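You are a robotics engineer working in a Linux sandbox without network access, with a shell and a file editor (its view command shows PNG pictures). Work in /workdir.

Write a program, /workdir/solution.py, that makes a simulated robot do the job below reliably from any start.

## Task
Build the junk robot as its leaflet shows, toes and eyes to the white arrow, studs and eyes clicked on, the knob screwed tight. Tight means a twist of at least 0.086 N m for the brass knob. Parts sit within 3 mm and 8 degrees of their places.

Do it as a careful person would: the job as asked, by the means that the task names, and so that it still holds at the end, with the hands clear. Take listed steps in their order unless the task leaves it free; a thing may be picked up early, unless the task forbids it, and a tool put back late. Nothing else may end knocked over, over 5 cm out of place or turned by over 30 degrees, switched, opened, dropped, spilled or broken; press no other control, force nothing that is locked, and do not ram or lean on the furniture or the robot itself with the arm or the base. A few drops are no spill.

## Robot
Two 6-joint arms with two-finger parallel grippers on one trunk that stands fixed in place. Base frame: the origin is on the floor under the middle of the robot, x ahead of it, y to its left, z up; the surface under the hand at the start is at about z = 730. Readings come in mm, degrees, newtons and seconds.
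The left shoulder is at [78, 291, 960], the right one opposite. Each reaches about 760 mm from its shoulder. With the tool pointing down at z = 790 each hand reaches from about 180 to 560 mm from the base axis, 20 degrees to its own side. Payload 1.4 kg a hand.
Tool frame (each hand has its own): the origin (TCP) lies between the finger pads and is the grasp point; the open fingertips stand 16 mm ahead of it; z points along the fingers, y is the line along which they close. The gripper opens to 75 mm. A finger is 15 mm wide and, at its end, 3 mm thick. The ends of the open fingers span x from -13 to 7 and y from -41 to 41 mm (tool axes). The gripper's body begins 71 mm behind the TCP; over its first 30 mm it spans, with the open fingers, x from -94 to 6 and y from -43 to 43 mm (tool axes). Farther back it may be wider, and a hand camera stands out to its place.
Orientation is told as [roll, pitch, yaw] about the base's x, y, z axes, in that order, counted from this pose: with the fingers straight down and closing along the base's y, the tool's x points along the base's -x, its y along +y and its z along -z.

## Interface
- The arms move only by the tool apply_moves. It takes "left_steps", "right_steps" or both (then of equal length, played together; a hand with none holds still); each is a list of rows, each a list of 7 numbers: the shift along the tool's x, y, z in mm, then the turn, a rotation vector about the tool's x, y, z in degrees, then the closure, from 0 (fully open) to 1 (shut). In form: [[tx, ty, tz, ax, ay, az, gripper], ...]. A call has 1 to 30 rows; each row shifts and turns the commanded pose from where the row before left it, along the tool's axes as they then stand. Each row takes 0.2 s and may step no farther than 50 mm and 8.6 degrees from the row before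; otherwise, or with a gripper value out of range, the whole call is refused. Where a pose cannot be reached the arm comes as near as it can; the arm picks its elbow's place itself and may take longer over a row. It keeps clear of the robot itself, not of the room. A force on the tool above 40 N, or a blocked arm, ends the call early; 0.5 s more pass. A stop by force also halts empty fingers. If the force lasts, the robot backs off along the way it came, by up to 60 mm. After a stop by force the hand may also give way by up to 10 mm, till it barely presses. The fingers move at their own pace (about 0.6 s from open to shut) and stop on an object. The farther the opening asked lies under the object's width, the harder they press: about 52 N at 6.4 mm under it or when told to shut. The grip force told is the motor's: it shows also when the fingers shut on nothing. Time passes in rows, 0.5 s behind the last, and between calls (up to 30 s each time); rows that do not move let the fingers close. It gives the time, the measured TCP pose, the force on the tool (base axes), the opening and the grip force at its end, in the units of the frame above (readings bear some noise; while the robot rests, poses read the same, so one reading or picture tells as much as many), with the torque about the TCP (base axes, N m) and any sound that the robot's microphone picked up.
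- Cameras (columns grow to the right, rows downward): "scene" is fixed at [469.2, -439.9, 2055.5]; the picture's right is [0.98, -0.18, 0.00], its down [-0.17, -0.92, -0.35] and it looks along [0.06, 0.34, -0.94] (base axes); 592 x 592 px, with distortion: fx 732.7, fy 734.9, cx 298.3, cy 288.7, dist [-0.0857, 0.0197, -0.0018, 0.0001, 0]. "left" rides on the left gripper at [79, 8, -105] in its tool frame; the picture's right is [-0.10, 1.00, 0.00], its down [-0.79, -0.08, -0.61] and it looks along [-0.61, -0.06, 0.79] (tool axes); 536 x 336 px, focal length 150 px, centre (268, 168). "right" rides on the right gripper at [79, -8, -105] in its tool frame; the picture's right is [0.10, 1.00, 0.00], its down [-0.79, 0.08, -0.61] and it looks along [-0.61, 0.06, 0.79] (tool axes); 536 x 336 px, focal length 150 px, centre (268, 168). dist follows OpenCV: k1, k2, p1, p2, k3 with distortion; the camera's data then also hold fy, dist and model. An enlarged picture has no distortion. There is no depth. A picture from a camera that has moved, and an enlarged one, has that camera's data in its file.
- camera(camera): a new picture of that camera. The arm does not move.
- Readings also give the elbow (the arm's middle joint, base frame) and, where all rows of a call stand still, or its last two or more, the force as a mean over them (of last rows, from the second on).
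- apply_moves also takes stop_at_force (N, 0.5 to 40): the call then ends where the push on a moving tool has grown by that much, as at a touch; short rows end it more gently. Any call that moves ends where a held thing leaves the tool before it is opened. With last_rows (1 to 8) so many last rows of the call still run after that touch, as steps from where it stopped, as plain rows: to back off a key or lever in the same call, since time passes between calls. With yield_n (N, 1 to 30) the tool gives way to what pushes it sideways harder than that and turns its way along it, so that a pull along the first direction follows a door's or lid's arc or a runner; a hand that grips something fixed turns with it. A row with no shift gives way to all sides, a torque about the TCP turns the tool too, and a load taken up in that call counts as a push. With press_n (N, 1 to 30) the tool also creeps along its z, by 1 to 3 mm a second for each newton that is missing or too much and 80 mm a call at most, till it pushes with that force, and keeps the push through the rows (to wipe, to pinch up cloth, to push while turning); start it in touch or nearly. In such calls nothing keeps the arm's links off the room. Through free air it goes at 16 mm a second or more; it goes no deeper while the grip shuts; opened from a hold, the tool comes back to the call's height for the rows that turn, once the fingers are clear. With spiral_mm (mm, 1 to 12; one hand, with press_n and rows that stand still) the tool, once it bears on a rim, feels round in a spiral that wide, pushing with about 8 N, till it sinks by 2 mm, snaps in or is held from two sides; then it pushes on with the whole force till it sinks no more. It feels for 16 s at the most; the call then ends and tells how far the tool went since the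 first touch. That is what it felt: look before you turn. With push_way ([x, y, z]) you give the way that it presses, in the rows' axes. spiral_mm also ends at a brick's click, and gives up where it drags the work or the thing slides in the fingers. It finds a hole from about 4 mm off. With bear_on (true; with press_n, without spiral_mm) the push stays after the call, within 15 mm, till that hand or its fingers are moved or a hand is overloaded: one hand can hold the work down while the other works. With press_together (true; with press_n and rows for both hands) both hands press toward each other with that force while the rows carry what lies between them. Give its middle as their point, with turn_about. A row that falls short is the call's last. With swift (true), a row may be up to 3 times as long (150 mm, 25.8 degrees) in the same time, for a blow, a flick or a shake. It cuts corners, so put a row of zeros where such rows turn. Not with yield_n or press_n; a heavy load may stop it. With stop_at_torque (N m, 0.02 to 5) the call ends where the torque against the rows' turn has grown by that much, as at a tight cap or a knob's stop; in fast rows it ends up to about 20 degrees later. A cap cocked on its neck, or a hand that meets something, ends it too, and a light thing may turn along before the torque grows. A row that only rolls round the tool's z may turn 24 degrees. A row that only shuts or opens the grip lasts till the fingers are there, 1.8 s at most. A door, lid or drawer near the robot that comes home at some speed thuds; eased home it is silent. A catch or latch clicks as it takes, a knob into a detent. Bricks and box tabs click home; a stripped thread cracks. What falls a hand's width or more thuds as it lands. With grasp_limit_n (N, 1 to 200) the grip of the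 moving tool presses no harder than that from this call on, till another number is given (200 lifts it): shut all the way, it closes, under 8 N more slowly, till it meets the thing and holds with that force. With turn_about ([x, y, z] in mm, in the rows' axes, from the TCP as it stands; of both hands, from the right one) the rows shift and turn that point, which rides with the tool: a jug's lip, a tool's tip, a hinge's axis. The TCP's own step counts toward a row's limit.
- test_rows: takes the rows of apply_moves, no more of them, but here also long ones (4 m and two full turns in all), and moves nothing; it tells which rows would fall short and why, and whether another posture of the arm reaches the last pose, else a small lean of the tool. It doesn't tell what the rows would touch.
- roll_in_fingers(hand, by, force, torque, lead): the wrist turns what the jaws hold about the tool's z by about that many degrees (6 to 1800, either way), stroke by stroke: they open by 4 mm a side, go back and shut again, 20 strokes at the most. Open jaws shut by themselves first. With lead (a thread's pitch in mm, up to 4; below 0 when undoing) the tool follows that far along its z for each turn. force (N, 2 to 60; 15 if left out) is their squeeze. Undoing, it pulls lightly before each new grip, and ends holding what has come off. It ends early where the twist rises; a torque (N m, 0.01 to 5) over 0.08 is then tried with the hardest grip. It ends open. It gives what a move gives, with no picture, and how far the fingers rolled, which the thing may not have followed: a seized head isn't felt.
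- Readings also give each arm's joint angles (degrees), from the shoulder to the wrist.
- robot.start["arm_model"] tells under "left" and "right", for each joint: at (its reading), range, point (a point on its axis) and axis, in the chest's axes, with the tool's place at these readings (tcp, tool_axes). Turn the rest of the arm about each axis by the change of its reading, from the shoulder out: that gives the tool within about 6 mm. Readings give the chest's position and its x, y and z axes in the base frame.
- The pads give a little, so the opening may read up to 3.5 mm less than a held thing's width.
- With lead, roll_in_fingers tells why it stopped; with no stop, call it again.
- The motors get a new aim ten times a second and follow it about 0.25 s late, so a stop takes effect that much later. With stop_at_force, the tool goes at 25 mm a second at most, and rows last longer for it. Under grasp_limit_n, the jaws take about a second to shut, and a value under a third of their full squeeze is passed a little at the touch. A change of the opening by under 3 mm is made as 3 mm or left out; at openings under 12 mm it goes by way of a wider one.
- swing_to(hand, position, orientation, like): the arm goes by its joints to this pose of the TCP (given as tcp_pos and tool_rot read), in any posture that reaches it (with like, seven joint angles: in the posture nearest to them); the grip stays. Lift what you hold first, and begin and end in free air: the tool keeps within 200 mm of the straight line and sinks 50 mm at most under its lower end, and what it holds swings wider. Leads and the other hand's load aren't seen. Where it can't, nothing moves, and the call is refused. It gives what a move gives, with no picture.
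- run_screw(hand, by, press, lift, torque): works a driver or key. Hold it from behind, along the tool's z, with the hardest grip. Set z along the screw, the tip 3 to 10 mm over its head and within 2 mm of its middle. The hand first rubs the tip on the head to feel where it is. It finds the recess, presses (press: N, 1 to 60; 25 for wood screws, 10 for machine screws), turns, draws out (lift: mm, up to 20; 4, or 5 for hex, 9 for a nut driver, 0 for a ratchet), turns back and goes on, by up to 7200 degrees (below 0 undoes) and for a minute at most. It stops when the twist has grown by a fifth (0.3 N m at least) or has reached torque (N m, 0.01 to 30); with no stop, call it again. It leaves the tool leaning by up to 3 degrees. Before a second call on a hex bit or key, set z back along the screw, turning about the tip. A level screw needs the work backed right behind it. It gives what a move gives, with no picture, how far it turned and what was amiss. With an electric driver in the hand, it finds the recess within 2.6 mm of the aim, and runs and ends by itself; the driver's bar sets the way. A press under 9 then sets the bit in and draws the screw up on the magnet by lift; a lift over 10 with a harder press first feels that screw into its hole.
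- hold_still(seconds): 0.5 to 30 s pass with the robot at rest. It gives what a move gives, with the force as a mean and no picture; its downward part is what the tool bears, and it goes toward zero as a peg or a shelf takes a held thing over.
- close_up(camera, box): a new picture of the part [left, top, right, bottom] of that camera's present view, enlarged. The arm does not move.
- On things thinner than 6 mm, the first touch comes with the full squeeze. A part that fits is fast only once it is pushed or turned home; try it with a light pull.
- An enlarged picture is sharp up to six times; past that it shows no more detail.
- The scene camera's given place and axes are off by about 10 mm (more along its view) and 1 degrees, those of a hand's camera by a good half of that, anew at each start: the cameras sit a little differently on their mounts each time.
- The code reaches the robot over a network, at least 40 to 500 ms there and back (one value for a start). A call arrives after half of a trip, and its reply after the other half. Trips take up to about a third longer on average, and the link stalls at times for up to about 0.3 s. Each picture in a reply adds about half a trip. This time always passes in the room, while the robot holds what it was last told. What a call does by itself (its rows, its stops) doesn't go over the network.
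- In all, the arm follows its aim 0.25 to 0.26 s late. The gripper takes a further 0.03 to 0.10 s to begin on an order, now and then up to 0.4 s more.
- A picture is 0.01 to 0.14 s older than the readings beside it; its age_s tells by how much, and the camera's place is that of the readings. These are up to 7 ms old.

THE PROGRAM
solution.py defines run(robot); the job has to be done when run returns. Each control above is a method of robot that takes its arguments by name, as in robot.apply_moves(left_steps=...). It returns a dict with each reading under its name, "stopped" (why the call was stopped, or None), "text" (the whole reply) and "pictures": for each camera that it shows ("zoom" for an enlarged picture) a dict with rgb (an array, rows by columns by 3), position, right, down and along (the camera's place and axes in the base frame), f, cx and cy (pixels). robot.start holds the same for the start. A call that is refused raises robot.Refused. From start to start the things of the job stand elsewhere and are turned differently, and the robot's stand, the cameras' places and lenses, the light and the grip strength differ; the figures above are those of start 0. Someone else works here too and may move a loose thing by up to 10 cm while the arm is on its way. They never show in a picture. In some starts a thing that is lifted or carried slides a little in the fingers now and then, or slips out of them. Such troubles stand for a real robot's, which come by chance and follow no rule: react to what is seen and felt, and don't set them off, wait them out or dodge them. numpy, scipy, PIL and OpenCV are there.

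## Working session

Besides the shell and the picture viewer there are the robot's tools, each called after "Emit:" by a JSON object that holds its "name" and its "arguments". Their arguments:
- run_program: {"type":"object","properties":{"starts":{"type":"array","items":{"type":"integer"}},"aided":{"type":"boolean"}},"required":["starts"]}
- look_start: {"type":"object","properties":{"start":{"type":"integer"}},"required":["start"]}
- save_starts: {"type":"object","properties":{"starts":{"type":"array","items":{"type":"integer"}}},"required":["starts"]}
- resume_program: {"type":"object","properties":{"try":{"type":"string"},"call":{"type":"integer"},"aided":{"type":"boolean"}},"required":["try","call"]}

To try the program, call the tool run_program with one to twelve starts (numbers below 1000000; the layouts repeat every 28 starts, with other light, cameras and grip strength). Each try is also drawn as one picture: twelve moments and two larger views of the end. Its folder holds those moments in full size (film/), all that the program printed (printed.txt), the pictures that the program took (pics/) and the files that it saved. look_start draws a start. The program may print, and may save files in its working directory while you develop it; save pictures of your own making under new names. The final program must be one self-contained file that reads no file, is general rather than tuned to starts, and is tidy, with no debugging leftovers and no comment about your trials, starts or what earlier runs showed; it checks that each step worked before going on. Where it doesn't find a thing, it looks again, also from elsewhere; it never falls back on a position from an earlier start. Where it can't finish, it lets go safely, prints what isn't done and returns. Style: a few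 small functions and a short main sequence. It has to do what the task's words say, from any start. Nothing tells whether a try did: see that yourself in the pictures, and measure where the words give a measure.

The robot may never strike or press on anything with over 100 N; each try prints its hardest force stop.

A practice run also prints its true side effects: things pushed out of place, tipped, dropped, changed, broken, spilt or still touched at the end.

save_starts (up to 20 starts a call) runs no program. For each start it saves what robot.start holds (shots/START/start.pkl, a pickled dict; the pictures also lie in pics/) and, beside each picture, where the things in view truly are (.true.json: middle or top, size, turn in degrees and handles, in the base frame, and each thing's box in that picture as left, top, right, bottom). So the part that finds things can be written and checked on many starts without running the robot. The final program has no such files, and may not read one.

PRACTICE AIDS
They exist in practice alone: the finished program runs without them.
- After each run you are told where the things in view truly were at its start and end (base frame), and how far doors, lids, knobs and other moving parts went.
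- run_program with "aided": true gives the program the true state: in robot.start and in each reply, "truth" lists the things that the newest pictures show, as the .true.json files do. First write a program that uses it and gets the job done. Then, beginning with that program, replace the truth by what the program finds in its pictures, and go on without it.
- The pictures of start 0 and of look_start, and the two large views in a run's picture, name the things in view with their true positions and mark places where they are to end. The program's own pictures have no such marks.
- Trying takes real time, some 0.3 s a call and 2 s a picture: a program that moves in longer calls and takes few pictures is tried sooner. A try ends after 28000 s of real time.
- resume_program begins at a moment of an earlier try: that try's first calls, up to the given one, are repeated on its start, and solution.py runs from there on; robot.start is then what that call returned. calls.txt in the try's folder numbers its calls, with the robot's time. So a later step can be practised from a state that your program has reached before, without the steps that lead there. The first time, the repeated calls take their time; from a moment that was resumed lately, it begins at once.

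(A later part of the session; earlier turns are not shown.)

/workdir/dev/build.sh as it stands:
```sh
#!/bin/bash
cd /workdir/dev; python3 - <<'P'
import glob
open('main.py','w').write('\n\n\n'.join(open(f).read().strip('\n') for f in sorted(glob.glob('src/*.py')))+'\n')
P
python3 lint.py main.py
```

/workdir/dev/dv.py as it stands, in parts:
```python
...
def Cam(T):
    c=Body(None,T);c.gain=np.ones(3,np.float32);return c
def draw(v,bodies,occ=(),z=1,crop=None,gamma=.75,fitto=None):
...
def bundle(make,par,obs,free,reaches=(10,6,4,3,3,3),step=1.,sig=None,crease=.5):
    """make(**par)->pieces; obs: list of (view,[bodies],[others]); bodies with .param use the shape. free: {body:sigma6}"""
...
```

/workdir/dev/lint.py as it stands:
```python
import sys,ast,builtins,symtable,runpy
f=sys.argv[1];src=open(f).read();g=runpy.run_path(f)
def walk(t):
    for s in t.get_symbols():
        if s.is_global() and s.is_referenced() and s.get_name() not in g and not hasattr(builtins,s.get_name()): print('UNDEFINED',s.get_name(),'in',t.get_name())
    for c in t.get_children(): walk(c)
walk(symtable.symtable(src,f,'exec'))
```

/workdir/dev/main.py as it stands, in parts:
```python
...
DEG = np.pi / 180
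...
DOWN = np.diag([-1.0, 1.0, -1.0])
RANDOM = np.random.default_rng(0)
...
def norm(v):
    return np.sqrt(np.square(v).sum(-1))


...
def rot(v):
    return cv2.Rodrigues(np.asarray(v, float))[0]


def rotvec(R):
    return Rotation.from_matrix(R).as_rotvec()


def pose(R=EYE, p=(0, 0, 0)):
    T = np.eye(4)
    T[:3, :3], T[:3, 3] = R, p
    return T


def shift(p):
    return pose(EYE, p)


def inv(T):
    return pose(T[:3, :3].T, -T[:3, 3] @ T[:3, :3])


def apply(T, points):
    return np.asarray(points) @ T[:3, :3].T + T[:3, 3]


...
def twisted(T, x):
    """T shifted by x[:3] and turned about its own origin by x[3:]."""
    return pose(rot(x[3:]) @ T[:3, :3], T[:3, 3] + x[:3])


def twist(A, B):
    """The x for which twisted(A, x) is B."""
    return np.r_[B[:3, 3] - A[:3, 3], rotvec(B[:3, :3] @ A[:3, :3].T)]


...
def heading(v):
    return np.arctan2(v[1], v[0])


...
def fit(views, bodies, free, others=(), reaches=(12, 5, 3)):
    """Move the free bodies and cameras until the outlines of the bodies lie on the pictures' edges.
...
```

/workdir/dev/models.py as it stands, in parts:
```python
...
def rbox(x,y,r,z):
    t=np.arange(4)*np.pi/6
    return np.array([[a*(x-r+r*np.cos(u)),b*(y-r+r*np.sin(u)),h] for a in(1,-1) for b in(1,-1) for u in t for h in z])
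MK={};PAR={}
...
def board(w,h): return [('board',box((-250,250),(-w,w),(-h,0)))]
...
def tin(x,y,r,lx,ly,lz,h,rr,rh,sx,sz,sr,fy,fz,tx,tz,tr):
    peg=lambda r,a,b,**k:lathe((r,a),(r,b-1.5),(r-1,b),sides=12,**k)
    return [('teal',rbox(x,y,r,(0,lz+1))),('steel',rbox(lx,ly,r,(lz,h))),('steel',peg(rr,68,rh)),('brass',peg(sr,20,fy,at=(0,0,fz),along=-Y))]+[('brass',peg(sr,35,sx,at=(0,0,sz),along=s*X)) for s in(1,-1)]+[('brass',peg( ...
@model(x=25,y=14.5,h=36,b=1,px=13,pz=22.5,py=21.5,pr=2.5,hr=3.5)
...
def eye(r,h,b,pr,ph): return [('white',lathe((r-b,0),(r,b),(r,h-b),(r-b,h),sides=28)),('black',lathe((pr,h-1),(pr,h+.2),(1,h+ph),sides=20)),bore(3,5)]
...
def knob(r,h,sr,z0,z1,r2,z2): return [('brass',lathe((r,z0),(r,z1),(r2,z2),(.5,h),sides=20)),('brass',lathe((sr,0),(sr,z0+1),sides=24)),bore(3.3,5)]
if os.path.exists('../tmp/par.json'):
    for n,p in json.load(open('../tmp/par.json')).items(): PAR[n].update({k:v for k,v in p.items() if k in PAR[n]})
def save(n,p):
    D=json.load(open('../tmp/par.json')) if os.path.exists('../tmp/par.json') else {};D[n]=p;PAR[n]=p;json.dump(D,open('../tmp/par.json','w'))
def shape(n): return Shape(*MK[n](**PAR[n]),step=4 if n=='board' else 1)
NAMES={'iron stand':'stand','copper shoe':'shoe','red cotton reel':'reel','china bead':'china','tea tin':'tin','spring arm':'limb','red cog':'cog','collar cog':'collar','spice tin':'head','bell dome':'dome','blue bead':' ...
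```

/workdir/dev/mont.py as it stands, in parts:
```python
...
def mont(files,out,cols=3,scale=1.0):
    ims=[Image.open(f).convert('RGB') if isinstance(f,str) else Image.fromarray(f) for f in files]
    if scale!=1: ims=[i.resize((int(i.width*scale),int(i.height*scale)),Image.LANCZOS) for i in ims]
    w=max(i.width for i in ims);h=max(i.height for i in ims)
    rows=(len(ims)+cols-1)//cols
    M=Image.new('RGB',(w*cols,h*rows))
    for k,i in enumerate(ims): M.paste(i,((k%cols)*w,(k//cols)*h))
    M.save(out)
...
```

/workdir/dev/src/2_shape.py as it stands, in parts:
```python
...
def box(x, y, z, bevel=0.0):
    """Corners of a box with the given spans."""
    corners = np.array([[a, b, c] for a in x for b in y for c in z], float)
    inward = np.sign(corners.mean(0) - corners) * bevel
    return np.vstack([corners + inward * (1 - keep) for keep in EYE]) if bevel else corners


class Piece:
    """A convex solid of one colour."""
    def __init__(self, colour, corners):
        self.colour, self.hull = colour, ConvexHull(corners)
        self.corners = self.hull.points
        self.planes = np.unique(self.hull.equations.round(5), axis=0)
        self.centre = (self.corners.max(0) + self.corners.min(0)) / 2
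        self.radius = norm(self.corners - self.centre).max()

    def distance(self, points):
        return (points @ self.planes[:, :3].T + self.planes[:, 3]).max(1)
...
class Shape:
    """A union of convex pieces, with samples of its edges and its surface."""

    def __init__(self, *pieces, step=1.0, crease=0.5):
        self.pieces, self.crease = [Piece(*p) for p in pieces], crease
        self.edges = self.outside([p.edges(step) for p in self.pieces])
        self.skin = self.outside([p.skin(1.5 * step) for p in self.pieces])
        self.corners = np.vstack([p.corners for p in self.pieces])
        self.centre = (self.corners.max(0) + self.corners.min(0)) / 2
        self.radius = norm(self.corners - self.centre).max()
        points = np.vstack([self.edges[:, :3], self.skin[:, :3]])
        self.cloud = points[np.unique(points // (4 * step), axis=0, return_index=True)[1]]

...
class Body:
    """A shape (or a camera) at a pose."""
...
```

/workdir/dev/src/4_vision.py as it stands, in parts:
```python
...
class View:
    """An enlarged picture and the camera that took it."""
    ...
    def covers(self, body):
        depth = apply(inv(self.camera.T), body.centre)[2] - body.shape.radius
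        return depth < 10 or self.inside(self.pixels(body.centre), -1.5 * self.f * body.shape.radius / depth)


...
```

View /workdir/tmp/a.png

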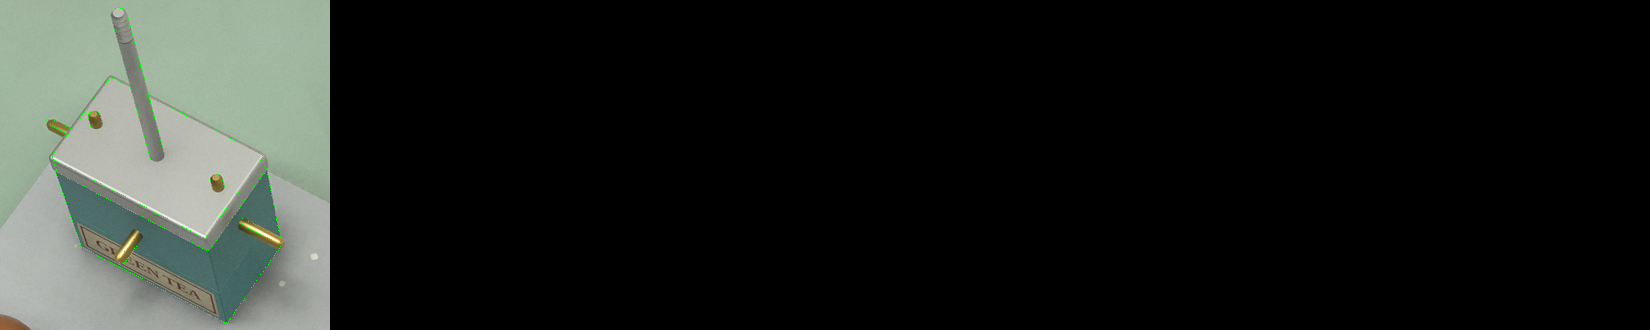

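```bash
cd /workdir/dev; cat > src/3_parts.py <<'E'
FINGER = Shape(("finger", [[6, 0, 16], [-7, 0, 16], [5, 2.8, 16], [-6, 1.5, 16],
                           [6, 1.8, -60], [-74.3, 1.8, -60], [5, 16.3, -60], [-73.3, 3.3, -60]]),
               ("finger", [[5, 3, -2], [-15, 1.5, -2], [5.3, 3.7, -2], [4.8, 28, -60], [5, 3, -60], [-70, 3, -60]]),
               ("finger", [[x, y, z] for x, z, thick in ((-45, -27, 3), (-95, -60, 8), (-95, -70, 8), (-20, -62, 26),
                                                         (5, -70, 28), (0, -27, 5)) for y in (2, thick)]),
               crease=-1)
HAND = Shape(("finger", box((-95, 7), (-44, 44), (-101, -69))),
             ("finger", box((-76, -12), (-32, 32), (-200, -100), 8)), step=3, berth=5)
LENS = Shape(("finger", box((-12, 12), (-12, 12), (-16, 0))), step=1, berth=9)
STALK = Shape(("finger", box((-15, 65), (-10, 10), (-122, -104))), step=2, berth=5)
WRIST = Shape(("finger", box((-32, 106), (-40, 40), (-35, 85), 12)), step=3, berth=8)
FOREARM = Shape(("finger", box((-35, 280), (-40, 40), (-10, 95), 15)), step=4, berth=8)
UPPER_ARM = Shape(("finger", box((-35, 35), (-42, 42), (-35, 300), 15)), step=4, berth=8)
TABLE = Shape(("table", box((-900, 900), (-900, 900), (-90, -12))), step=50)
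SURROUNDS = Shape(("white", [[x, y, z] for x in (-270, 330) for y, z in ((185, -12), (400, -12), (260, 290))]),
                  ("white", box((420, 900), (-900, 900), (-12, 900))), step=50, berth=5)
TRUNK = Shape(("finger", box((-200, 135), (-400, 400), (800, 900))), step=20, berth=8)
E
python3 - <<'E'
s=open('src/2_shape.py').read()
s=s.replace("""step=1.0, crease=0.5):
        self.pieces, self.crease = [Piece(*p) for p in pieces], crease""","""step=1.0, crease=0.5, berth=0.0):
        self.pieces, self.crease, self.berth = [Piece(*p) for p in pieces], crease, berth""")
s+='''

def clearance(movers, obstacles, enough=15.0):
    """The least distance between two sets of bodies, less their berths; never more than enough."""
    centres = np.array([b.centre for b in obstacles])
    radii = np.array([b.shape.radius + b.shape.berth for b in obstacles])
    for a in movers:
        for n in np.flatnonzero(norm(centres - a.centre) - radii < a.shape.radius + a.shape.berth + enough):
            small, large = sorted((a, obstacles[n]), key=lambda b: b.shape.radius)
            points, berth = apply(inv(large.T) @ small.T, small.shape.cloud), small.shape.berth + large.shape.berth
            for piece in large.shape.pieces:
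                near = points[(abs(points - piece.centre) < piece.half + enough + berth).all(1)]
                if len(near):
                    enough = min(enough, piece.distance(near).min() - berth)
    return enough
'''
s=s.replace("""        self.radius = norm(self.corners - self.centre).max()

    def distance""","""        self.half, self.radius = np.ptp(self.corners, axis=0) / 2, norm(self.corners - self.centre).max()

    def distance""")
open('src/2_shape.py','w').write(s)
E
cat > src/6_arm.py <<'E'
# ---------------------------------------------------------------- the arms

LINKS = ((Z, (0, 0, 0)), (Y, (20, 0, 0)), (Y, (0, 0, 264)), (Y, (245, 0, 60)), (Z, (74, 0, 0)), (X, (0, 0, 0)))
FLANGE = pose(rot(Y * np.pi / 2), (166.35, 0, -44.05))
LOWEST = np.array([-135, -80, -54, -80, -81, -111]) * DEG
HIGHEST = np.array([135, 110, 79, 81, 81, 111]) * DEG
FRICTION = np.array([0.3, 1.4, 1.1, 1.0, 0.9, 0.75]) * DEG
BREAKAWAY = np.array([0.7, 2.6, 2.1, 1.7, 1.3, 1.4]) * DEG


def frames(q):
    """The poses of an arm's links and, last, of its tool, seen from its shoulder."""
    chain = [np.eye(4)]
    for (axis, offset), turn in zip(LINKS, q):
        chain.append(chain[-1] @ pose(rot(axis * turn), offset))
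    return chain[1:] + [chain[-1] @ FLANGE]


def joints(T):
    """The joint angles for a tool pose seen from the shoulder; not numbers where it is out of reach."""
    x, y, z, p = T[:3].T
    wrist = p - 166.35 * z - 44.05 * x
    swing = heading(wrist)
    wrist, y, z = np.array([wrist, y, z]) @ rot(Z * swing)
    pitch, aside = np.arctan2(-z[2], z[0]), np.arcsin(np.clip(z[1], -1, 1))
    y = y @ rot(Y * pitch) @ rot(Z * aside)
    out, up = wrist[0] - 20 - 74 * np.cos(pitch), wrist[2] + 74 * np.sin(pitch)
    upper, fore, span = 264, np.hypot(245, 60), np.hypot(out, up)
    if not upper - fore < span < upper + fore:
        return np.full(6, np.nan)
    shoulder = np.arctan2(out, up) - np.arccos((upper ** 2 + span ** 2 - fore ** 2) / (2 * upper * span))
    elbow = np.arctan2(245, -60) - np.arccos((upper ** 2 + fore ** 2 - span ** 2) / (2 * upper * fore))
    return np.array([swing, shoulder, elbow, pitch - shoulder - elbow, aside, np.arctan2(y[2], y[1])])


def levers(q):
    """The lever in metres with which the hand's weight bears on each joint."""
    pitch = q[1] + q[2] + q[3]
    wrist = (0.074 + 0.09 * np.cos(q[4])) * np.cos(pitch)
    elbow = wrist / 2 + 0.252 * np.cos(q[1] + q[2] - 0.24)
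    return np.array([0, elbow + 0.4 * np.sin(q[1]), elbow, wrist, -0.09 * np.sin(q[4]) * np.sin(pitch), 0])


def leeway(q):
    """How far the joints are from their limits; below zero where they cannot be taken."""
    return np.nan_to_num(min((q - LOWEST).min(), (HIGHEST - q).min()), nan=-1)


class Camera(Body):
    def __init__(self, robot, name):
        self.robot, self.name, self.data = robot, name, robot.start["pictures"][name]
        axes = Rotation.from_matrix(np.array([self.data[k] for k in ("right", "down", "along")]).T)
        super().__init__(None, pose(axes.as_matrix(), self.data["position"]))
        self.size, self.gain = np.array(self.data["rgb"].shape[1::-1]), np.ones(3, np.float32)

    def pixels(self, points):
        c = apply(inv(self.T), points)
        u = c[..., :2] / np.maximum(c[..., 2:], 1)
        u = u * (1 + self.data.get("dist", [0])[0] * np.minimum(norm(u), 1)[..., None] ** 2)
        return u * self.data["f"] + [self.data["cx"], self.data["cy"]]

    def zoom(self, middle, half):
        half = self.size * np.clip(np.max(half / self.size), 1 / 12, 1 / 2)
        middle = np.clip(middle, half, self.size - half)
        corners = [int(round(v)) for v in (*(middle - half), *(middle + half))]
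        return View(self.robot.close_up(camera=self.name, box=corners)["pictures"]["zoom"], self)

    def view(self, centre, radius):
        """A picture of what lies within a radius of a point."""
        pixels = self.pixels(centre + radius * np.vstack([self.T[:3, :2].T, -self.T[:3, :2].T]))
        return self.zoom(pixels.mean(0), np.ptp(pixels, axis=0) / 2)


class Arm:
    """One arm: its readings, what it was told, and how its true pose differs from the one read."""

    def __init__(self, robot, side, crew):
        self.robot, self.side, self.crew, self.sign = robot, side, crew, 1 if side == "left" else -1
        self.shoulder, self.camera = np.array([60.0, 300 * self.sign, 960]), Camera(robot, side)
        self.errors, self.bias, self.sightings = np.zeros(21), np.zeros(6), []
        self.lead, self.breakaway = np.array([-FRICTION, FRICTION]), np.array([BREAKAWAY, BREAKAWAY])
        self.held, self.hold, self.opening = None, None, 75.0
        self.mount = inv(shift(self.shoulder) @ self.pose_read(robot.start)) @ self.camera.T
        self.read(robot.start)
        self.told = self.q

    def pose_read(self, reply):
        R = Rotation.from_euler("xyz", reply[self.side + "_tool_rot"], degrees=True).as_matrix() @ DOWN
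        return pose(R, reply[self.side + "_tcp_pos"] - self.shoulder)

    def read(self, reply):
        self.q, self.gap = joints(self.pose_read(reply)), reply[self.side + "_finger_gap"]
        self.force = np.array(reply[self.side + "_contact_force"])
        self.refresh()

    def refresh(self):
        self.T = self.tool(self.q)
        self.camera.T = self.T @ self.mount
        if self.held:
            self.held.T = self.T @ self.hold

    def links(self, q, errors=None):
        e = self.errors if errors is None else errors
        q = q + e[3:9] + (self.bias if errors is None else 0)
        chain = shift(self.shoulder + e[:3]) @ frames(q + e[9:15] * levers(q))
        chain[-1] = chain[-1] @ pose(rot(e[18:]), e[15:18])
        return chain

    def tool(self, q):
        """Where the tool truly is when the joints read q."""
        return self.links(q)[-1]

    def solve(self, T):
        """What the joints read when the tool truly is at T."""
        e = self.errors
        q = joints(shift(-self.shoulder - e[:3]) @ T @ inv(pose(rot(e[18:]), e[15:18])))
        return q - e[9:15] * levers(q) - e[3:9] - self.bias

    def fingers(self, T, gap):
        return [Body(FINGER, T @ pose(np.diag([1, s, 1]), Y * s * gap / 2)) for s in (1, -1)]

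    def hand(self, T, gap):
        return self.fingers(T, gap) + [Body(HAND, T), Body(STALK, T), Body(LENS, T @ self.mount)]

    def bodies(self, q=None):
        chain = self.links(self.q if q is None else q)
        load = [Body(self.held.shape, chain[-1] @ self.hold)] if self.held else []
        return self.hand(chain[-1], self.gap) + load + [Body(WRIST, chain[3]), Body(FOREARM, chain[2])]

    def call(self, control, **arguments):
        reply = getattr(self.robot, control)(**arguments)
        for arm in self.crew:
            arm.read(reply)
        return reply

    def resync(self):
        """Make the commanded pose known again: it becomes the pose read."""
        self.told, T = self.q, frames(self.q)[-1]
        turn = Rotation.from_matrix(T[:3, :3] @ DOWN).as_euler("xyz", degrees=True)
        self.call("swing_to", hand=self.side, position=(T[:3, 3] + self.shoulder).tolist(), orientation=turn.tolist())

    def play(self, commands, **options):
        """Send joint commands, one a row."""
        for first in range(0, len(commands), 30):
            chunk = commands[first:first + 30]
            poses = [frames(q)[-1] for q in (self.told, *chunk)]
            steps = [inv(a) @ b for a, b in zip(poses, poses[1:])]
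            rows = [np.r_[s[:3, 3], rotvec(s[:3, :3]) / DEG, 1 - self.opening / 75].tolist() for s in steps]
            reply = self.call("apply_moves", **{self.side + "_steps": rows}, **options)
            self.told = chunk[-1]
            if reply["stopped"]:
                self.resync()
                break
        return reply

    def glide(self, way, pace=30.0, free=True, **options):
        """Go through joint waypoints at pace mm a row, leading each joint by its friction."""
        path = [self.q]
        for q in way:
            d = abs(q - path[-1])
            lengths = [twist(frames(a)[-1], frames(a + (q - path[-1]) / 20)[-1]) for a in np.linspace(path[-1], q, 4)]
            rows = max(max(norm(t[:3]), norm(t[3:]) * 300) for t in lengths) * 20 / pace
            path += list(np.linspace(path[-1], q, int(max(rows, d.max() * 150 / pace)) + 2)[1:])
        path, sense, turned = np.array(path), np.zeros(6), self.q
        commands = []
        for n in range(1, len(path)):
            ahead = np.where(abs(path[n] - turned) > 0.1 * DEG, np.sign(path[n] - turned), 0)
            sense, turned = np.where(ahead, ahead, sense), np.where(ahead, path[n], turned)
            lead = self.lead.mean(0) + sense * np.ptp(self.lead, axis=0) / 2
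            if n == 1 or abs(lead - (commands[-1] - path[n - 1])).max() > DEG:
                commands.append(path[n - 1] + (self.lead.mean(0) + lead) / 2)
            commands.append(path[n] + lead)
        reply = self.play(commands + [commands[-1]] * 2 + [path[-1] + self.lead.mean(0)], **options)
        if free and not reply["stopped"]:
            miss = np.clip(path[-1] - self.q, -0.6 * DEG, 0.6 * DEG)
            self.lead += 0.5 * miss * [sense < 0, sense > 0]
            self.lead = np.clip(self.lead * [[-1], [1]], 0.1 * FRICTION, 2.2 * FRICTION) * [[-1], [1]]
        return reply

    def line(self, T, spacing=15.0):
        """Joint waypoints for a straight way of the tool."""
        x = twist(self.T, T)
        count = int(max(norm(x[:3]), norm(x[3:]) * 150) / spacing) + 1
        return [self.solve(twisted(self.T, x * (n + 1) / count)) for n in range(count)]

    def nudge(self, change):
        """Turn joints by a fraction of a degree, each with a short pulse past its friction."""
        before, side, sense = self.q, (change > 0).astype(int), np.sign(change)
        rest = before + self.lead.mean(0)
        self.play([rest + sense * self.breakaway[side, range(6)] + 2 * np.clip(change, -0.8 * DEG, 0.8 * DEG), rest + change])
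        self.breakaway[side, range(6)] += np.clip(1.2 * sense * (change - (self.q - before)), -0.4 * DEG, 0.3 * DEG)
        self.breakaway = np.clip(self.breakaway, 0.4 * BREAKAWAY, 1.7 * BREAKAWAY)

    def grip(self, opening, **options):
        self.opening = float(np.clip(opening, 0, 75))
        return self.play([self.told], **options)
E
cat > src/7_cell.py <<'E'
# ---------------------------------------------------------------- the workplace

FLAT = np.array([1, 1, 1e-3, 1e-5, 1e-5, 0.02])
LOOSE = np.array([1, 1, 1, 0.004, 0.004, 0.004])


class Trouble(Exception):
    """A step did not work out."""


class Cell:
    """The robot and what it knows of the things around it."""

    def __init__(self, robot):
        self.scene, self.arms, self.parts = Camera(robot, "scene"), [], []
        self.arms += [Arm(robot, side, self.arms) for side in ("left", "right")]
        self.board, self.fixed = None, [Body(TRUNK, np.eye(4))]

    def other(self, arm):
        return self.arms[arm is self.arms[0]]

    def resting(self, *but):
        return [p for p in self.parts if p.T is not None and p not in but and all(p is not a.held for a in self.arms)]

    def screens(self):
        """All that may hide something from a camera."""
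        arms = [b for arm in self.arms for b in arm.bodies() if not arm.held or b.shape is not arm.held.shape]
        upper = [Body(UPPER_ARM, arm.links(arm.q)[1]) for arm in self.arms]
        return [p for p in self.parts if p.T is not None] + arms + upper + [self.board, self.fixed[0]]


def way_is_free(arm, a, b, obstacles, slack):
    """Whether the straight way between two postures keeps clear; near its ends, slack will do."""
    length = abs(b - a) @ [450, 400, 350, 240, 170, 130]
    for t in RANDOM.permutation(np.linspace(0, 1, int(length / 40) + 3)[1:-1]):
        wanted = min(14, slack[0] + t * length / 15, slack[1] + (1 - t) * length / 15)
        if clearance(arm.bodies(a + t * (b - a)), obstacles) < wanted:
            return False
    return True


def route(arm, goal, obstacles):
    """Joint waypoints to the goal around the obstacles, or None."""
    slack = [clearance(arm.bodies(q), obstacles) - 2 for q in (arm.q, goal)]
    for attempt in range(80):
        way = [arm.q, goal]
        if attempt:
            poses = [arm.tool(q) for q in way]
            height = max(T[2, 3] for T in poses) + RANDOM.uniform(0, min(40 * attempt, 200))
            way[1:1] = [arm.solve(shift(Z * (height - T[2, 3])) @ T) for T in poses]
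            for n, end in ((1, arm.q), (2, goal)):
                if leeway(way[n]) < 0 or RANDOM.random() < min(attempt - 4, 7) / 10:
                    drawn_in = np.r_[end[0], RANDOM.uniform([-60, -10, 0], [0, 40, 60]) * DEG, end[4:]]
                    way[n] = end + RANDOM.uniform(0.1, 1) * (drawn_in - end)
        ends = [slack[0], *[13] * (len(way) - 2), slack[1]]
        if all(clearance(arm.bodies(q), obstacles) >= 14 for q in way[1:-1]) and all(
                way_is_free(arm, way[n], way[n + 1], obstacles, ends[n:n + 2]) for n in range(len(way) - 1)):
            return way[1:]
    return None


def travel(cell, arm, goal, ask=True):
    """Take an arm to a posture; if asked, the other arm makes room where it has to."""
    other = cell.other(arm)
    way = None
    if clearance(arm.bodies(goal), other.bodies()) > 10:
        way = route(arm, goal, cell.fixed + cell.resting() + other.bodies())
    if way is None and ask:
        park(cell, other, ask=False)
        return travel(cell, arm, goal, ask=False)
    if way is None:
        raise Trouble(f"no free way for the {arm.side} arm")
    if arm.glide(way)["stopped"]:
        raise Trouble(f"the {arm.side} arm was stopped on its way")


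def park(cell, arm, ask=True):
    """Fold an arm away to its side, out of the scene camera's view of the board."""
    for swing in range(75, 0, -15):
        goal = np.array([swing * arm.sign, -25, 25, 70, 0, 0]) * DEG
        if clearance(arm.bodies(goal), cell.fixed) > 10:
            break
    if abs(goal - arm.q).max() > 3 * DEG:
        travel(cell, arm, goal, ask)


def aiming(arm, target, distance, bearing, lean, dip=0.0):
    """The posture whose camera looks at a target from a distance, the tool leaning toward a bearing."""
    R = rot(Z * bearing) @ rot(-Y * lean) @ DOWN
    sight = R @ rot(Y * dip) @ arm.mount[:3, 2]
    return arm.solve(pose(R, target - distance * sight - R @ arm.mount[:3, 3]))


def measure_mount(arm):
    """Find where a hand's camera truly sits, from its pictures of the fingers."""
    lens, shots = Body(None, arm.mount), []
    lens.gain = arm.camera.gain
    for opening in (25, 70):
        arm.grip(opening)
        view = arm.camera.view(apply(arm.T, [0, 0, 4]), 36)
        view.camera = lens
        shots.append((view, arm.fingers(np.eye(4), arm.gap)))
    results = []
    for _ in range(5):
        lens.T = arm.mount
        for (view, fingers), spread, reaches in zip(shots, (6, 2), ((70, 20, 8, 3), (20, 8, 4, 3))):
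            score = fit([view], fingers, {lens: spread * np.array([1, 1, 1, .0015, .0015, .0015])},
                        [Body(HAND, shift(Z * 8))], reaches).min()
        results.append((score, lens.T))
    score, arm.mount = max(results, key=lambda r: r[0])
    arm.refresh()
    return score


def learn_errors(arm):
    """Fit the arm's error model to the places where its camera was found."""
    spread = np.r_[25, 25, 3, [3 * DEG] * 6, np.array([0.01, 2, 3, 6, 6, 0.01]) * DEG, [1] * 3, [0.4 * DEG] * 3]

    def misses(x):
        return np.array([twist(arm.links(q, x * spread)[-1] @ arm.mount, T) / LOOSE for q, T in arm.sightings])

    x = arm.errors / spread
    for _ in range(4):
        now = misses(x)
        trust = 1 / np.sqrt(1 + (norm(now) / max(2 * np.median(norm(now)), 3)) ** 4)[:, None]
        J = np.array([((misses(x + 1e-3 * e) - now) * trust).ravel() / 1e-3 for e in np.eye(len(x))])
        x = x - np.linalg.solve(J @ J.T + np.eye(len(x)), J @ (now * trust).ravel() + x)
    arm.errors, arm.bias = x * spread, np.zeros(6)
    arm.refresh()
    return norm(misses(x))


def calibrate(cell, arm):
    """Look at the board from many sides and learn how the arm's readings are off."""
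    marks, wanted = [cell.board] + cell.resting(), 12
    for attempt in range(2000):
        known = len(arm.sightings)
        target = apply(cell.board.T, RANDOM.uniform([-130, -80, 0], [130, 80, 0]))
        bearing = heading(target - arm.shoulder) + (known > 1) * RANDOM.uniform(0.2, 1.3) * (-1) ** (known // 3)
        q = aiming(arm, target, RANDOM.uniform(220, 420), bearing, RANDOM.uniform(-15, 25 + 40 * (known > 2)) * DEG,
                   RANDOM.uniform(15, 35) * DEG)
        berth = 70 if known < 3 else 35
        if leeway(q) < 2 * DEG or clearance(arm.bodies(q), cell.fixed + cell.resting(), berth) < berth:
            continue
        travel(cell, arm, q)
        view, start, results = arm.camera.view(target, 170), arm.camera.T, []
        spread = np.array([1, 1, 1, .003, .003, .003]) * (16 if known == 0 else 6 if known < 4 else 3)
        for _ in range(4):
            arm.camera.T = start
            reach = int(view.f * spread[0] / 60) + 7
            scores = fit([view], marks, {arm.camera: spread}, cell.screens(), (reach, reach // 3, 4, 3))
            results.append((np.sort(scores)[-6:].mean(), arm.camera.T))
            if results[-1][0] > 0.6:
                break
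        score, found = max(results, key=lambda r: r[0])
        log(arm.side, "sight", len(results), score, twist(start, found))
        if score > 0.5:
            arm.sightings.append((arm.q, found))
            e = learn_errors(arm)
        if len(arm.sightings) == wanted:
            log(e, arm.errors[:3], arm.errors[3:15] / DEG, arm.errors[15:18], arm.errors[18:] / DEG)
            return
    raise Trouble(f"the {arm.side} camera does not find the board")


def log(*a):
    print(*[np.round(x, 2) if isinstance(x, (float, np.ndarray)) else x for x in a], flush=True)
E
./build.sh
cat > aid.py <<'E'
from models import *
SH={n:shape(n) for n in MK}
def truthcell(robot):
    cell=Cell(robot)
    for t in robot.start['truth']:
        n=NAMES[t['name']];R=rot(Z*t['yaw']*DEG);c=SH[n].centre*([1,0,1] if n=='head' else 1);b=Body(SH[n],pose(R,t['centre']-R@c));b.name=n;b.tilt=t['tilt'];cell.parts.append(b)
    h=[p for p in cell.parts if p.name=='head'][0];cell.board=Body(SH['board'],h.T@shift([-112,-111.5,0]))
    cell.fixed+=[cell.board,Body(TABLE,cell.board.T),Body(SURROUNDS,cell.board.T)]
    for a in cell.arms: a.resync();print('mount',measure_mount(a),a.mount[:3,3]);park(cell,a)
    V=[cell.scene.view(apply(cell.board.T,[x,y,0]),170) for x in(-190,0,190) for y in(-100,100)]
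    print(fit(V,[cell.board],{cell.scene:[7,7,15,.015,.015,.015]},cell.screens(),reaches=(150,40,10,3)))
    for p in cell.parts: fit(V,[p],{p:FLAT*2},cell.screens(),reaches=(14,5,3))
    return cell,V
def pack(v): return dict(rgb=v.rgb,f=v.f,cx=v.middle[0]+.5,cy=v.middle[1]+.5,T=v.camera.T.copy(),cam=v.camera.name)
E
cat > ../solution.py <<'E'
import sys; sys.path.insert(0,'/workdir/dev')
from aid import *
def run(robot):
    t0=time.process_time();cell,V=truthcell(robot);out={'scene':[pack(v) for v in V],'board':cell.board.T,'looks':[]}
    for a in cell.arms:
        calibrate(cell,a);print('cpu',time.process_time()-t0)
        for p in cell.parts:
            big=p.name in('tin','stand');n=0
            if p.tilt>2: continue
            for k in range(300):
                c=p.centre;b=heading(c-a.shoulder)+RANDOM.uniform(-1.2,1.2)
                q=aiming(a,c,RANDOM.uniform(170,230) if big else RANDOM.uniform(130,170),b,RANDOM.uniform(35,90 if big else 60)*DEG,RANDOM.uniform(10,35)*DEG)
                if leeway(q)<.03 or clearance(a.bodies(q),cell.fixed+cell.resting(),20)<20: continue
                travel(cell,a,q);w=a.camera.view(c,150);v=a.camera.view(c,p.shape.radius*(.85 if big else 1.2))
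                vs=[w,v]+([a.camera.view(apply(p.T,[0,0,z]),35) for z in ((55,150) if p.name=='tin' else (20,90))] if big else [])
                T=a.camera.T;sc=fit([w],[cell.board]+cell.resting(),{a.camera:LOOSE*2},cell.screens(),(12,4,3))
                log(p.name,np.sort(sc)[-4:],twist(T,a.camera.T)*[1,1,1,57,57,57])
                out['looks'].append((cell.parts.index(p),a.q,[pack(x) for x in vs]));n+=1
                if n==(4 if big else 2 if p.name in('head','dome') else 1): break
        park(cell,a)
    out['parts']=[(p.name,p.T,p.tilt) for p in cell.parts];out['arms']={a.side:(a.errors,a.mount,a.sightings,a.lead) for a in cell.arms}
    pickle.dump(out,open('log.pkl','wb'));print('cpu',time.process_time()-t0)
E
```

```text
UNDEFINED x in top
UNDEFINED z in top
UNDEFINED thick in top
UNDEFINED y in top
```

Emit:
{"name": "run_program", "arguments": {"starts": [0], "aided": true}}

```text
start 0: the program ran to its end; ended at 359 s after 232 calls; force stops 0; side effects: none; picture: runs/011_start0/film.png
truly, at the start (base frame, mm): iron stand middle [527.0, 32.0, 791.0], turned -45.0 degrees; copper shoe middle [354.0, 74.0, 748.0], turned 114.0 degrees; red cotton reel middle [620.0, -73.0, 758.0], turned -46.0 degrees; china bead middle [343.0, -118.0, 737.0], turned -143.0 degrees; copper shoe middle [319.0, -8.0, 748.0], turned -26.0 degrees; red cotton reel middle [400.0, -66.0, 758.0], turned 38.0 degrees; china bead middle [450.0, -124.0, 749.0], turned -87.0 degrees; tea tin middle [414.0, 258.0, 824.0], turned 136.0 degrees; spring arm middle [553.0, -69.0, 748.0], turned 131.0 degrees; spring arm middle [739.0, -52.0, 748.0], turned -161.0 degrees; red cog middle [395.0, 45.0, 748.0], turned 138.0 degrees; collar cog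 middle [426.0, 122.0, 748.0], turned -45.0 degrees; spice tin middle [660.0, 7.0, 760.0], turned -45.0 degrees; bell dome middle [370.0, 175.0, 753.0], turned -45.0 degrees; blue bead middle [482.0, 124.0, 749.0], turned -31.0 degrees; shoulder stud middle [269.0, 78.0, 748.0], turned -45.0 degrees
truly, at the end (base frame, mm): iron stand middle [527.0, 32.0, 791.0], turned -45.0 degrees; copper shoe middle [354.0, 74.0, 748.0], turned 114.0 degrees; red cotton reel middle [620.0, -73.0, 758.0], turned -46.0 degrees; china bead middle [343.0, -118.0, 737.0], turned -143.0 degrees; copper shoe middle [319.0, -8.0, 748.0], turned -26.0 degrees; red cotton reel middle [400.0, -66.0, 758.0], turned 38.0 degrees; china bead middle [450.0, -124.0, 749.0], turned -87.0 degrees; tea tin middle [414.0, 258.0, 824.0], turned 136.0 degrees; spring arm middle [553.0, -69.0, 748.0], turned 131.0 degrees; spring arm middle [739.0, -52.0, 748.0], turned -161.0 degrees; red cog middle [395.0, 45.0, 748.0], turned 138.0 degrees; collar cog middle [426.0, 122.0, 748.0], turned -45.0 degrees; spice tin middle [660.0, 7.0, 760.0], turned -45.0 degrees; bell dome middle [370.0, 175.0, 753.0], turned -45.0 degrees; blue bead middle [482.0, 124.0, 749.0], turned -31.0 degrees; shoulder stud middle [269.0, 78.0, 748.0], turned -45.0 degrees
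.85 -0.24 -0.07 -0.26 -0.19]
dome [0.6  0.62 0.63 0.66] [ 0.3  -0.19 -0.48 -0.31  0.02  0.05]
blue [0.54 0.58 0.6  0.68] [-1.18 -0.81 -0.13 -0.21 -0.16 -0.32]
stud [0.56 0.62 0.64 0.7 ] [ 1.2   0.12  0.03  0.27 -0.18 -0.14]
right sight 1 0.66 [ 4.37 -6.23  1.62 -0.01  0.02  0.05]
right sight 1 0.66 [ 2.06 -0.15 -0.47 -0.    0.   -0.  ]
right sight 1 0.67 [ 0.14  0.65  0.85 -0.   -0.   -0.01]
right sight 1 0.62 [ 0.93 -0.13 -0.32 -0.01  0.   -0.  ]
right sight 1 0.62 [-0.13 -1.26 -0.59  0.    0.   -0.  ]
right sight 1 0.67 [-0.61  0.36 -0.1   0.   -0.   -0.  ]
right sight 1 0.61 [-0.66 -0.14  0.85  0.   -0.    0.  ]
right sight 1 0.65 [ 0.38 -0.32 -0.08 -0.   -0.    0.  ]
right sight 1 0.66 [ 1.27 -1.93 -0.08 -0.    0.   -0.  ]
right sight 4 0.58 [ 0.23 -1.56 -1.18 -0.   -0.    0.01]
right sight 1 0.68 [-1.55  1.48  0.41  0.   -0.    0.  ]
right sight 1 0.6 [-0.69 -0.15 -0.74 -0.    0.    0.  ]
[1.7  0.64 1.45 0.92 1.12 1.25 1.07 0.84 1.64 1.83 2.07 0.75] [ 4.8   2.52 -1.21] [-0.43 -0.3   0.47  1.56  0.55 -3.24  0.    0.54 -1.68  2.97  4.27  0.  ] [ 0.16  0.34 -0.19] [-0.11 -0.09 -0.1 ]
cpu 13.524539426
stand [0.59 0.61 0.66 0.72] [ 0.54 -0.48  0.32  0.04  0.15  0.26]
stand [0.6  0.68 0.68 0.7 ] [ 1.06  0.86  0.25 -0.05  0.19  0.32]
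stand [0.57 0.6  0.65 0.7 ] [-0.17 -1.32 -0.32 -0.08 -0.19 -0.02]
stand [0.61 0.63 0.64 0.71] [ 1.   -1.5   0.43  0.   -0.06  0.27]
shoe [0.61 0.64 0.67 0.71] [-0.52 -0.91 -1.45 -0.26  0.02  0.26]
reel [0.53 0.54 0.54 0.56] [ 0.14  0.71  0.31 -0.17 -0.24  0.17]
shoe [0.64 0.64 0.64 0.69] [ 0.95 -2.06  0.12 -0.21 -0.05 -0.02]
reel [0.65 0.66 0.67 0.68] [ 0.73 -1.84  0.96 -0.14 -0.    0.07]
china [0.64 0.64 0.67 0.67] [ 1.28  0.63  1.25 -0.05 -0.14  0.1 ]
tin [0.   0.   0.52 0.64] [-0.41  0.18 -2.54 -0.34 -0.11  0.4 ]
tin [0.   0.   0.   0.53] [-0.54  1.48  2.63 -0.49 -0.08  0.12]
tin [0.   0.   0.   0.63] [ 1.29  1.72  0.78  0.05 -0.   -0.17]
tin [0.  0.  0.  0.5] [-0.78  1.85  1.69  0.06 -0.07  0.15]
limb [0.66 0.66 0.69 0.69] [ 1.33 -1.64  0.57  0.   -0.02  0.02]
limb [0.48 0.49 0.53 0.56] [ 0.13 -1.55 -0.22 -0.19  0.06 -0.06]
cog [0.58 0.62 0.63 0.7 ] [ 1.59 -1.56 -0.77 -0.18  0.35  0.02]
collar [0.63 0.67 0.67 0.71] [ 2.47 -1.91 -0.68 -0.21  0.09 -0.02]
dome [0.6  0.6  0.62 0.64] [ 1.18 -2.65 -2.22 -0.22  0.01  0.25]
dome [0.57 0.58 0.58 0.6 ] [ 0.1  -1.65 -2.48 -0.33  0.13  0.4 ]
blue [0.57 0.57 0.6  0.71] [ 1.85 -1.63 -1.08 -0.17  0.05  0.13]
stud [0.58 0.61 0.65 0.66] [ 1.41 -1.73  0.4  -0.29 -0.25  0.06]
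cpu 17.639661252
```

```bash
cd /workdir/dev; cat > sh_all.py <<'E'
from models import *
SH={n:shape(n) for n in MK};L=pickle.load(open('../runs/011_start0/log.pkl','rb'))
parts=[Body(SH[n],T) for n,T,t in L['parts']];board=Body(SH['board'],L['board']);ims=[]
sc=Cam(L['scene'][0]['T']);SV=[View(p,sc) for p in L['scene']]
FIX=dict(shoe='h',reel='h',china='h',blue='h',limb='h',cog='h',collar='h',stud='r',dome='r',head='x',tin='rh',stand='r')
for n in sys.argv[1:]:
    obs=[];free={};show=[]
    for p,(m,T,t) in zip(parts,L['parts']): p.param=m==n
    for i,q,P in L['looks']:
        b=parts[i]
        if not b.param: continue
        c=Cam(P[0]['T']);V=[View(p,c) for p in P];T=c.T@inv(L['arms'][P[0]['cam']][1]);O=Arm.fingers(None,T,70)+[Body(HAND,T)]+parts
        if b not in free:
            free[b]=FLAT*[1,1,1,1,1,3];obs+=[(v,[b],parts) for v in SV if v.covers(b)]
        fit(V[1:],[b],{c:LOOSE},O,(20,8,4));free[c]=LOOSE*.7
        obs.append((V[0],[board],O))
        for v in V[1:]: obs.append((v,[b],O));show.append(obs[-1])
    save(n,bundle(MK[n],PAR[n],obs,free,reaches=(10,8,6,4,3,3,3),sig={k:.5 for k in PAR[n]}|{FIX[n]:.3})[0])
    k=(12 if len(sys.argv)==2 else 6 if len(sys.argv)<4 else 2)
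    ims+=[draw(v,B,O,crop=390 if k==12 else 270,fitto=1.1) for v,B,O in [show[int(j)] for j in np.linspace(0,len(show)-1,k)]]
mont(ims,'../tmp/a.png',4 if k==12 else 6)
E
time python3 sh_all.py tin
```

```text
x=36.76(0.05) y=21.78(0.04) r=-0.33(0.11) lx=37.36(0.04) ly=22.33(0.03) lz=60.04(0.08) h=69.37(0.08) rr=2.98(0.01) rh=164.10(0.13) sx=56.85(0.12) sz=50.54(0.08) sr=0.70(0.02) fy=36.38(0.28) fz=39.63(0.13) tx=28.94(0.04) tz=76.68(0.09) tr=2.44(0.02) score 0.66
real	0m4.695s
user	0m3.981s
sys	0m0.498s
```

View /workdir/tmp/a.png

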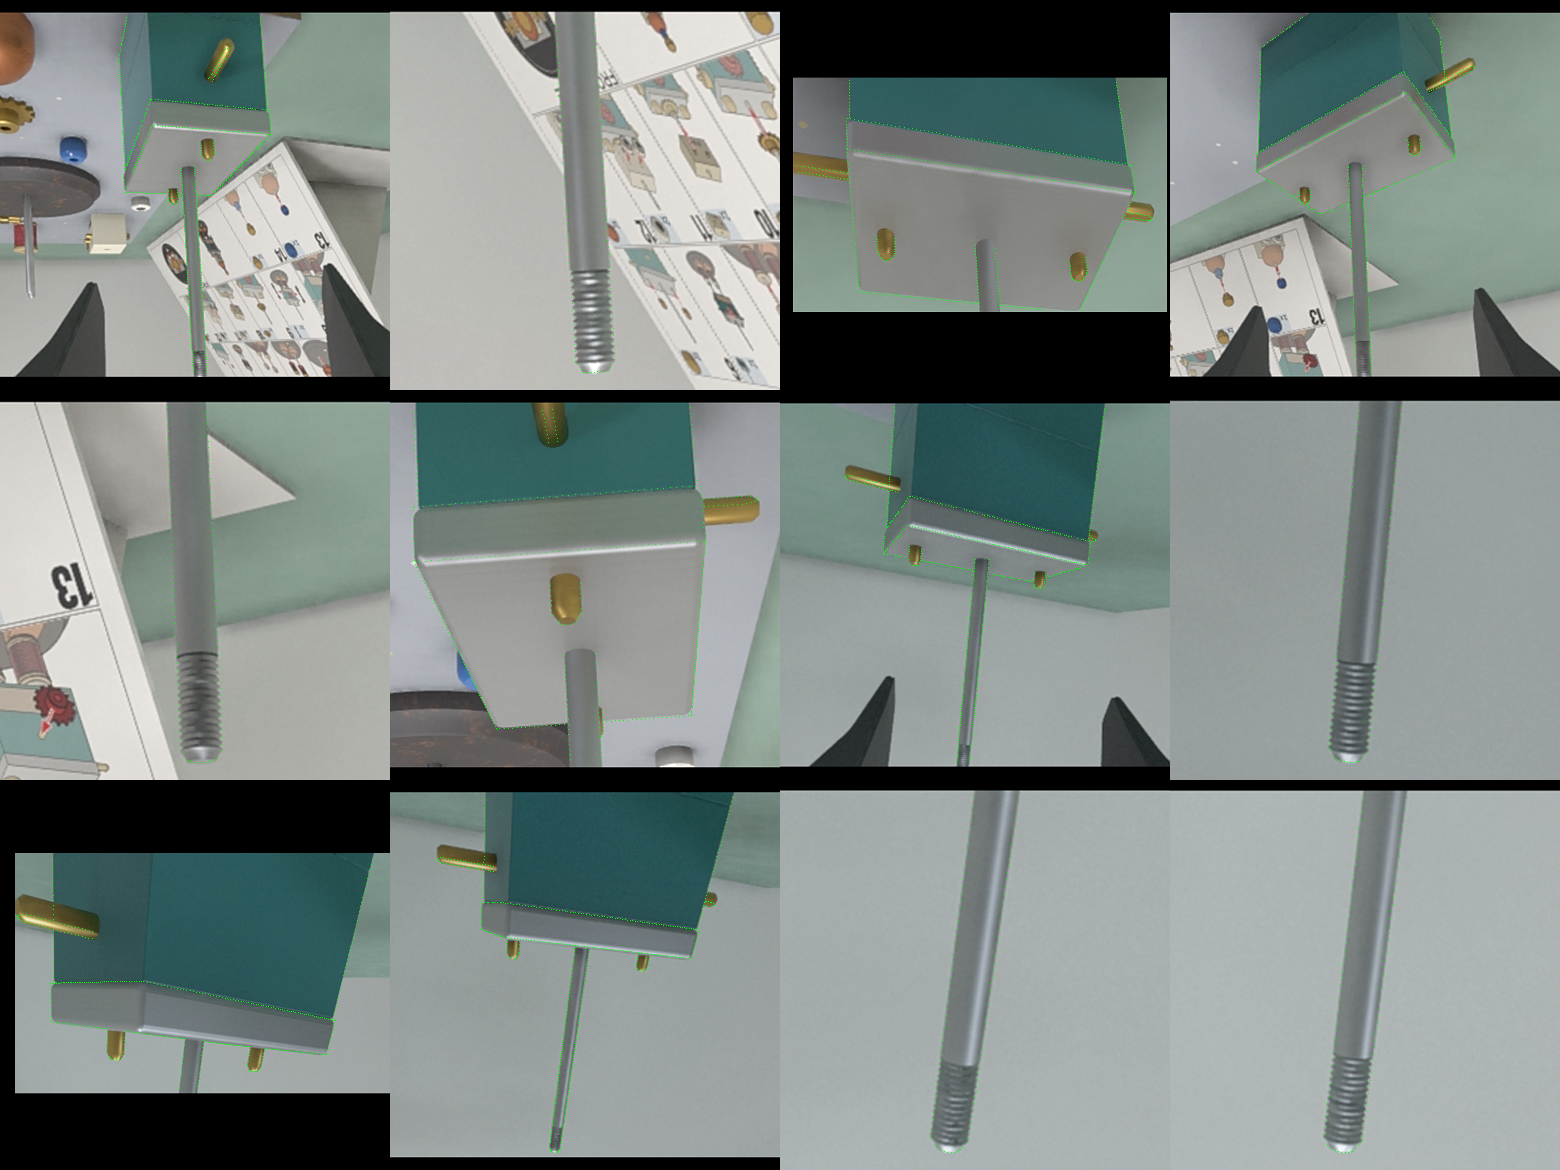

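```bash
cd /workdir/dev; python3 - <<'E'
s=open('models.py').read()
s=s.replace("[('teal',rbox(x,y,r,(0,lz+1))),('steel',rbox(lx,ly,r,(lz,h)))","[('teal',box((-x,x),(-y,y),(0,lz+1))),('steel',box((-lx,lx),(-ly,ly),(lz,h),r))")
open('models.py','w').write(s)
import json
D=json.load(open('../tmp/par.json'));D['tin'].update(x=37,y=22,r=.8,lx=37.5,ly=22.5,h=70,sr=2.5,sz=52,fz=42,fy=38,sx=57);json.dump(D,open('../tmp/par.json','w'))
E
python3 sh_all.py tin stand head shoe reel china blue stud cog collar limb dome; python3 - <<'E'
import shutil;shutil.copy('/workdir/tmp/a.png','/workdir/tmp/b.png')
E
python3 sh_big.py tin | tail -1
```

```text
x=36.81(0.04) y=21.90(0.03) r=1.01(0.06) lx=37.81(0.04) ly=22.84(0.03) lz=60.18(0.10) h=69.73(0.08) rr=2.98(0.01) rh=164.38(0.12) sx=56.96(0.11) sz=50.73(0.08) sr=0.69(0.02) fy=37.86(0.42) fz=41.98(0.14) tx=28.95(0.04) tz=76.92(0.09) tr=2.45(0.02) score 0.68
r=62.10(0.03) h=7.63(0.11) r2=54.85(0.05) h2=15.82(0.09) px=19.07(0.02) pr=3.02(0.01) pc=96.61(0.14) pt=1.98(0.08) ph=98.33(0.09) ax=7.18(0.06) ay=40.08(0.05) at=50.28(0.08) score 0.71
x=36.73(0.04) y=22.17(0.04) r=0.73(0.17) lx=37.89(0.06) ly=22.75(0.07) lz=59.37(0.16) h=67.25(0.16) rr=3.03(0.02) rh=164.11(0.30) sx=57.28(0.15) sz=50.26(0.12) sr=1.38(0.03) fy=37.56(0.31) fz=43.60(0.23) tx=29.03(0.04) tz=76.43(0.18) tr=2.38(0.04) score 0.67Traceback (most recent call last):
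  File "/workdir/dev/sh_all.py", line 18, in <module>
    save(n,bundle(MK[n],PAR[n],obs,free,reaches=(10,8,6,4,3,3,3),sig={k:.5 for k in PAR[n]}|{FIX[n]:.3})[0])
           ~~~~~~^^^^^^^^^^^^^^^^^^^^^^^^^^^^^^^^^^^^^^^^^^^^^^^^^^^^^^^^^^^^^^^^^^^^^^^^^^^^^^^^^^^^^^^
  File "/workdir/dev/dv.py", line 28, in bundle
    x=np.zeros(len(p)+6*len(F));prior=np.diag(1/np.r_[[(sig or {}).get(n,2.) for n in names],np.concatenate([free[b] for b in F])]**2)
                                                                                             ~~~~~~~~~~~~~~^^^^^^^^^^^^^^^^^^^^^^
ValueError: need at least one array to concatenate
```

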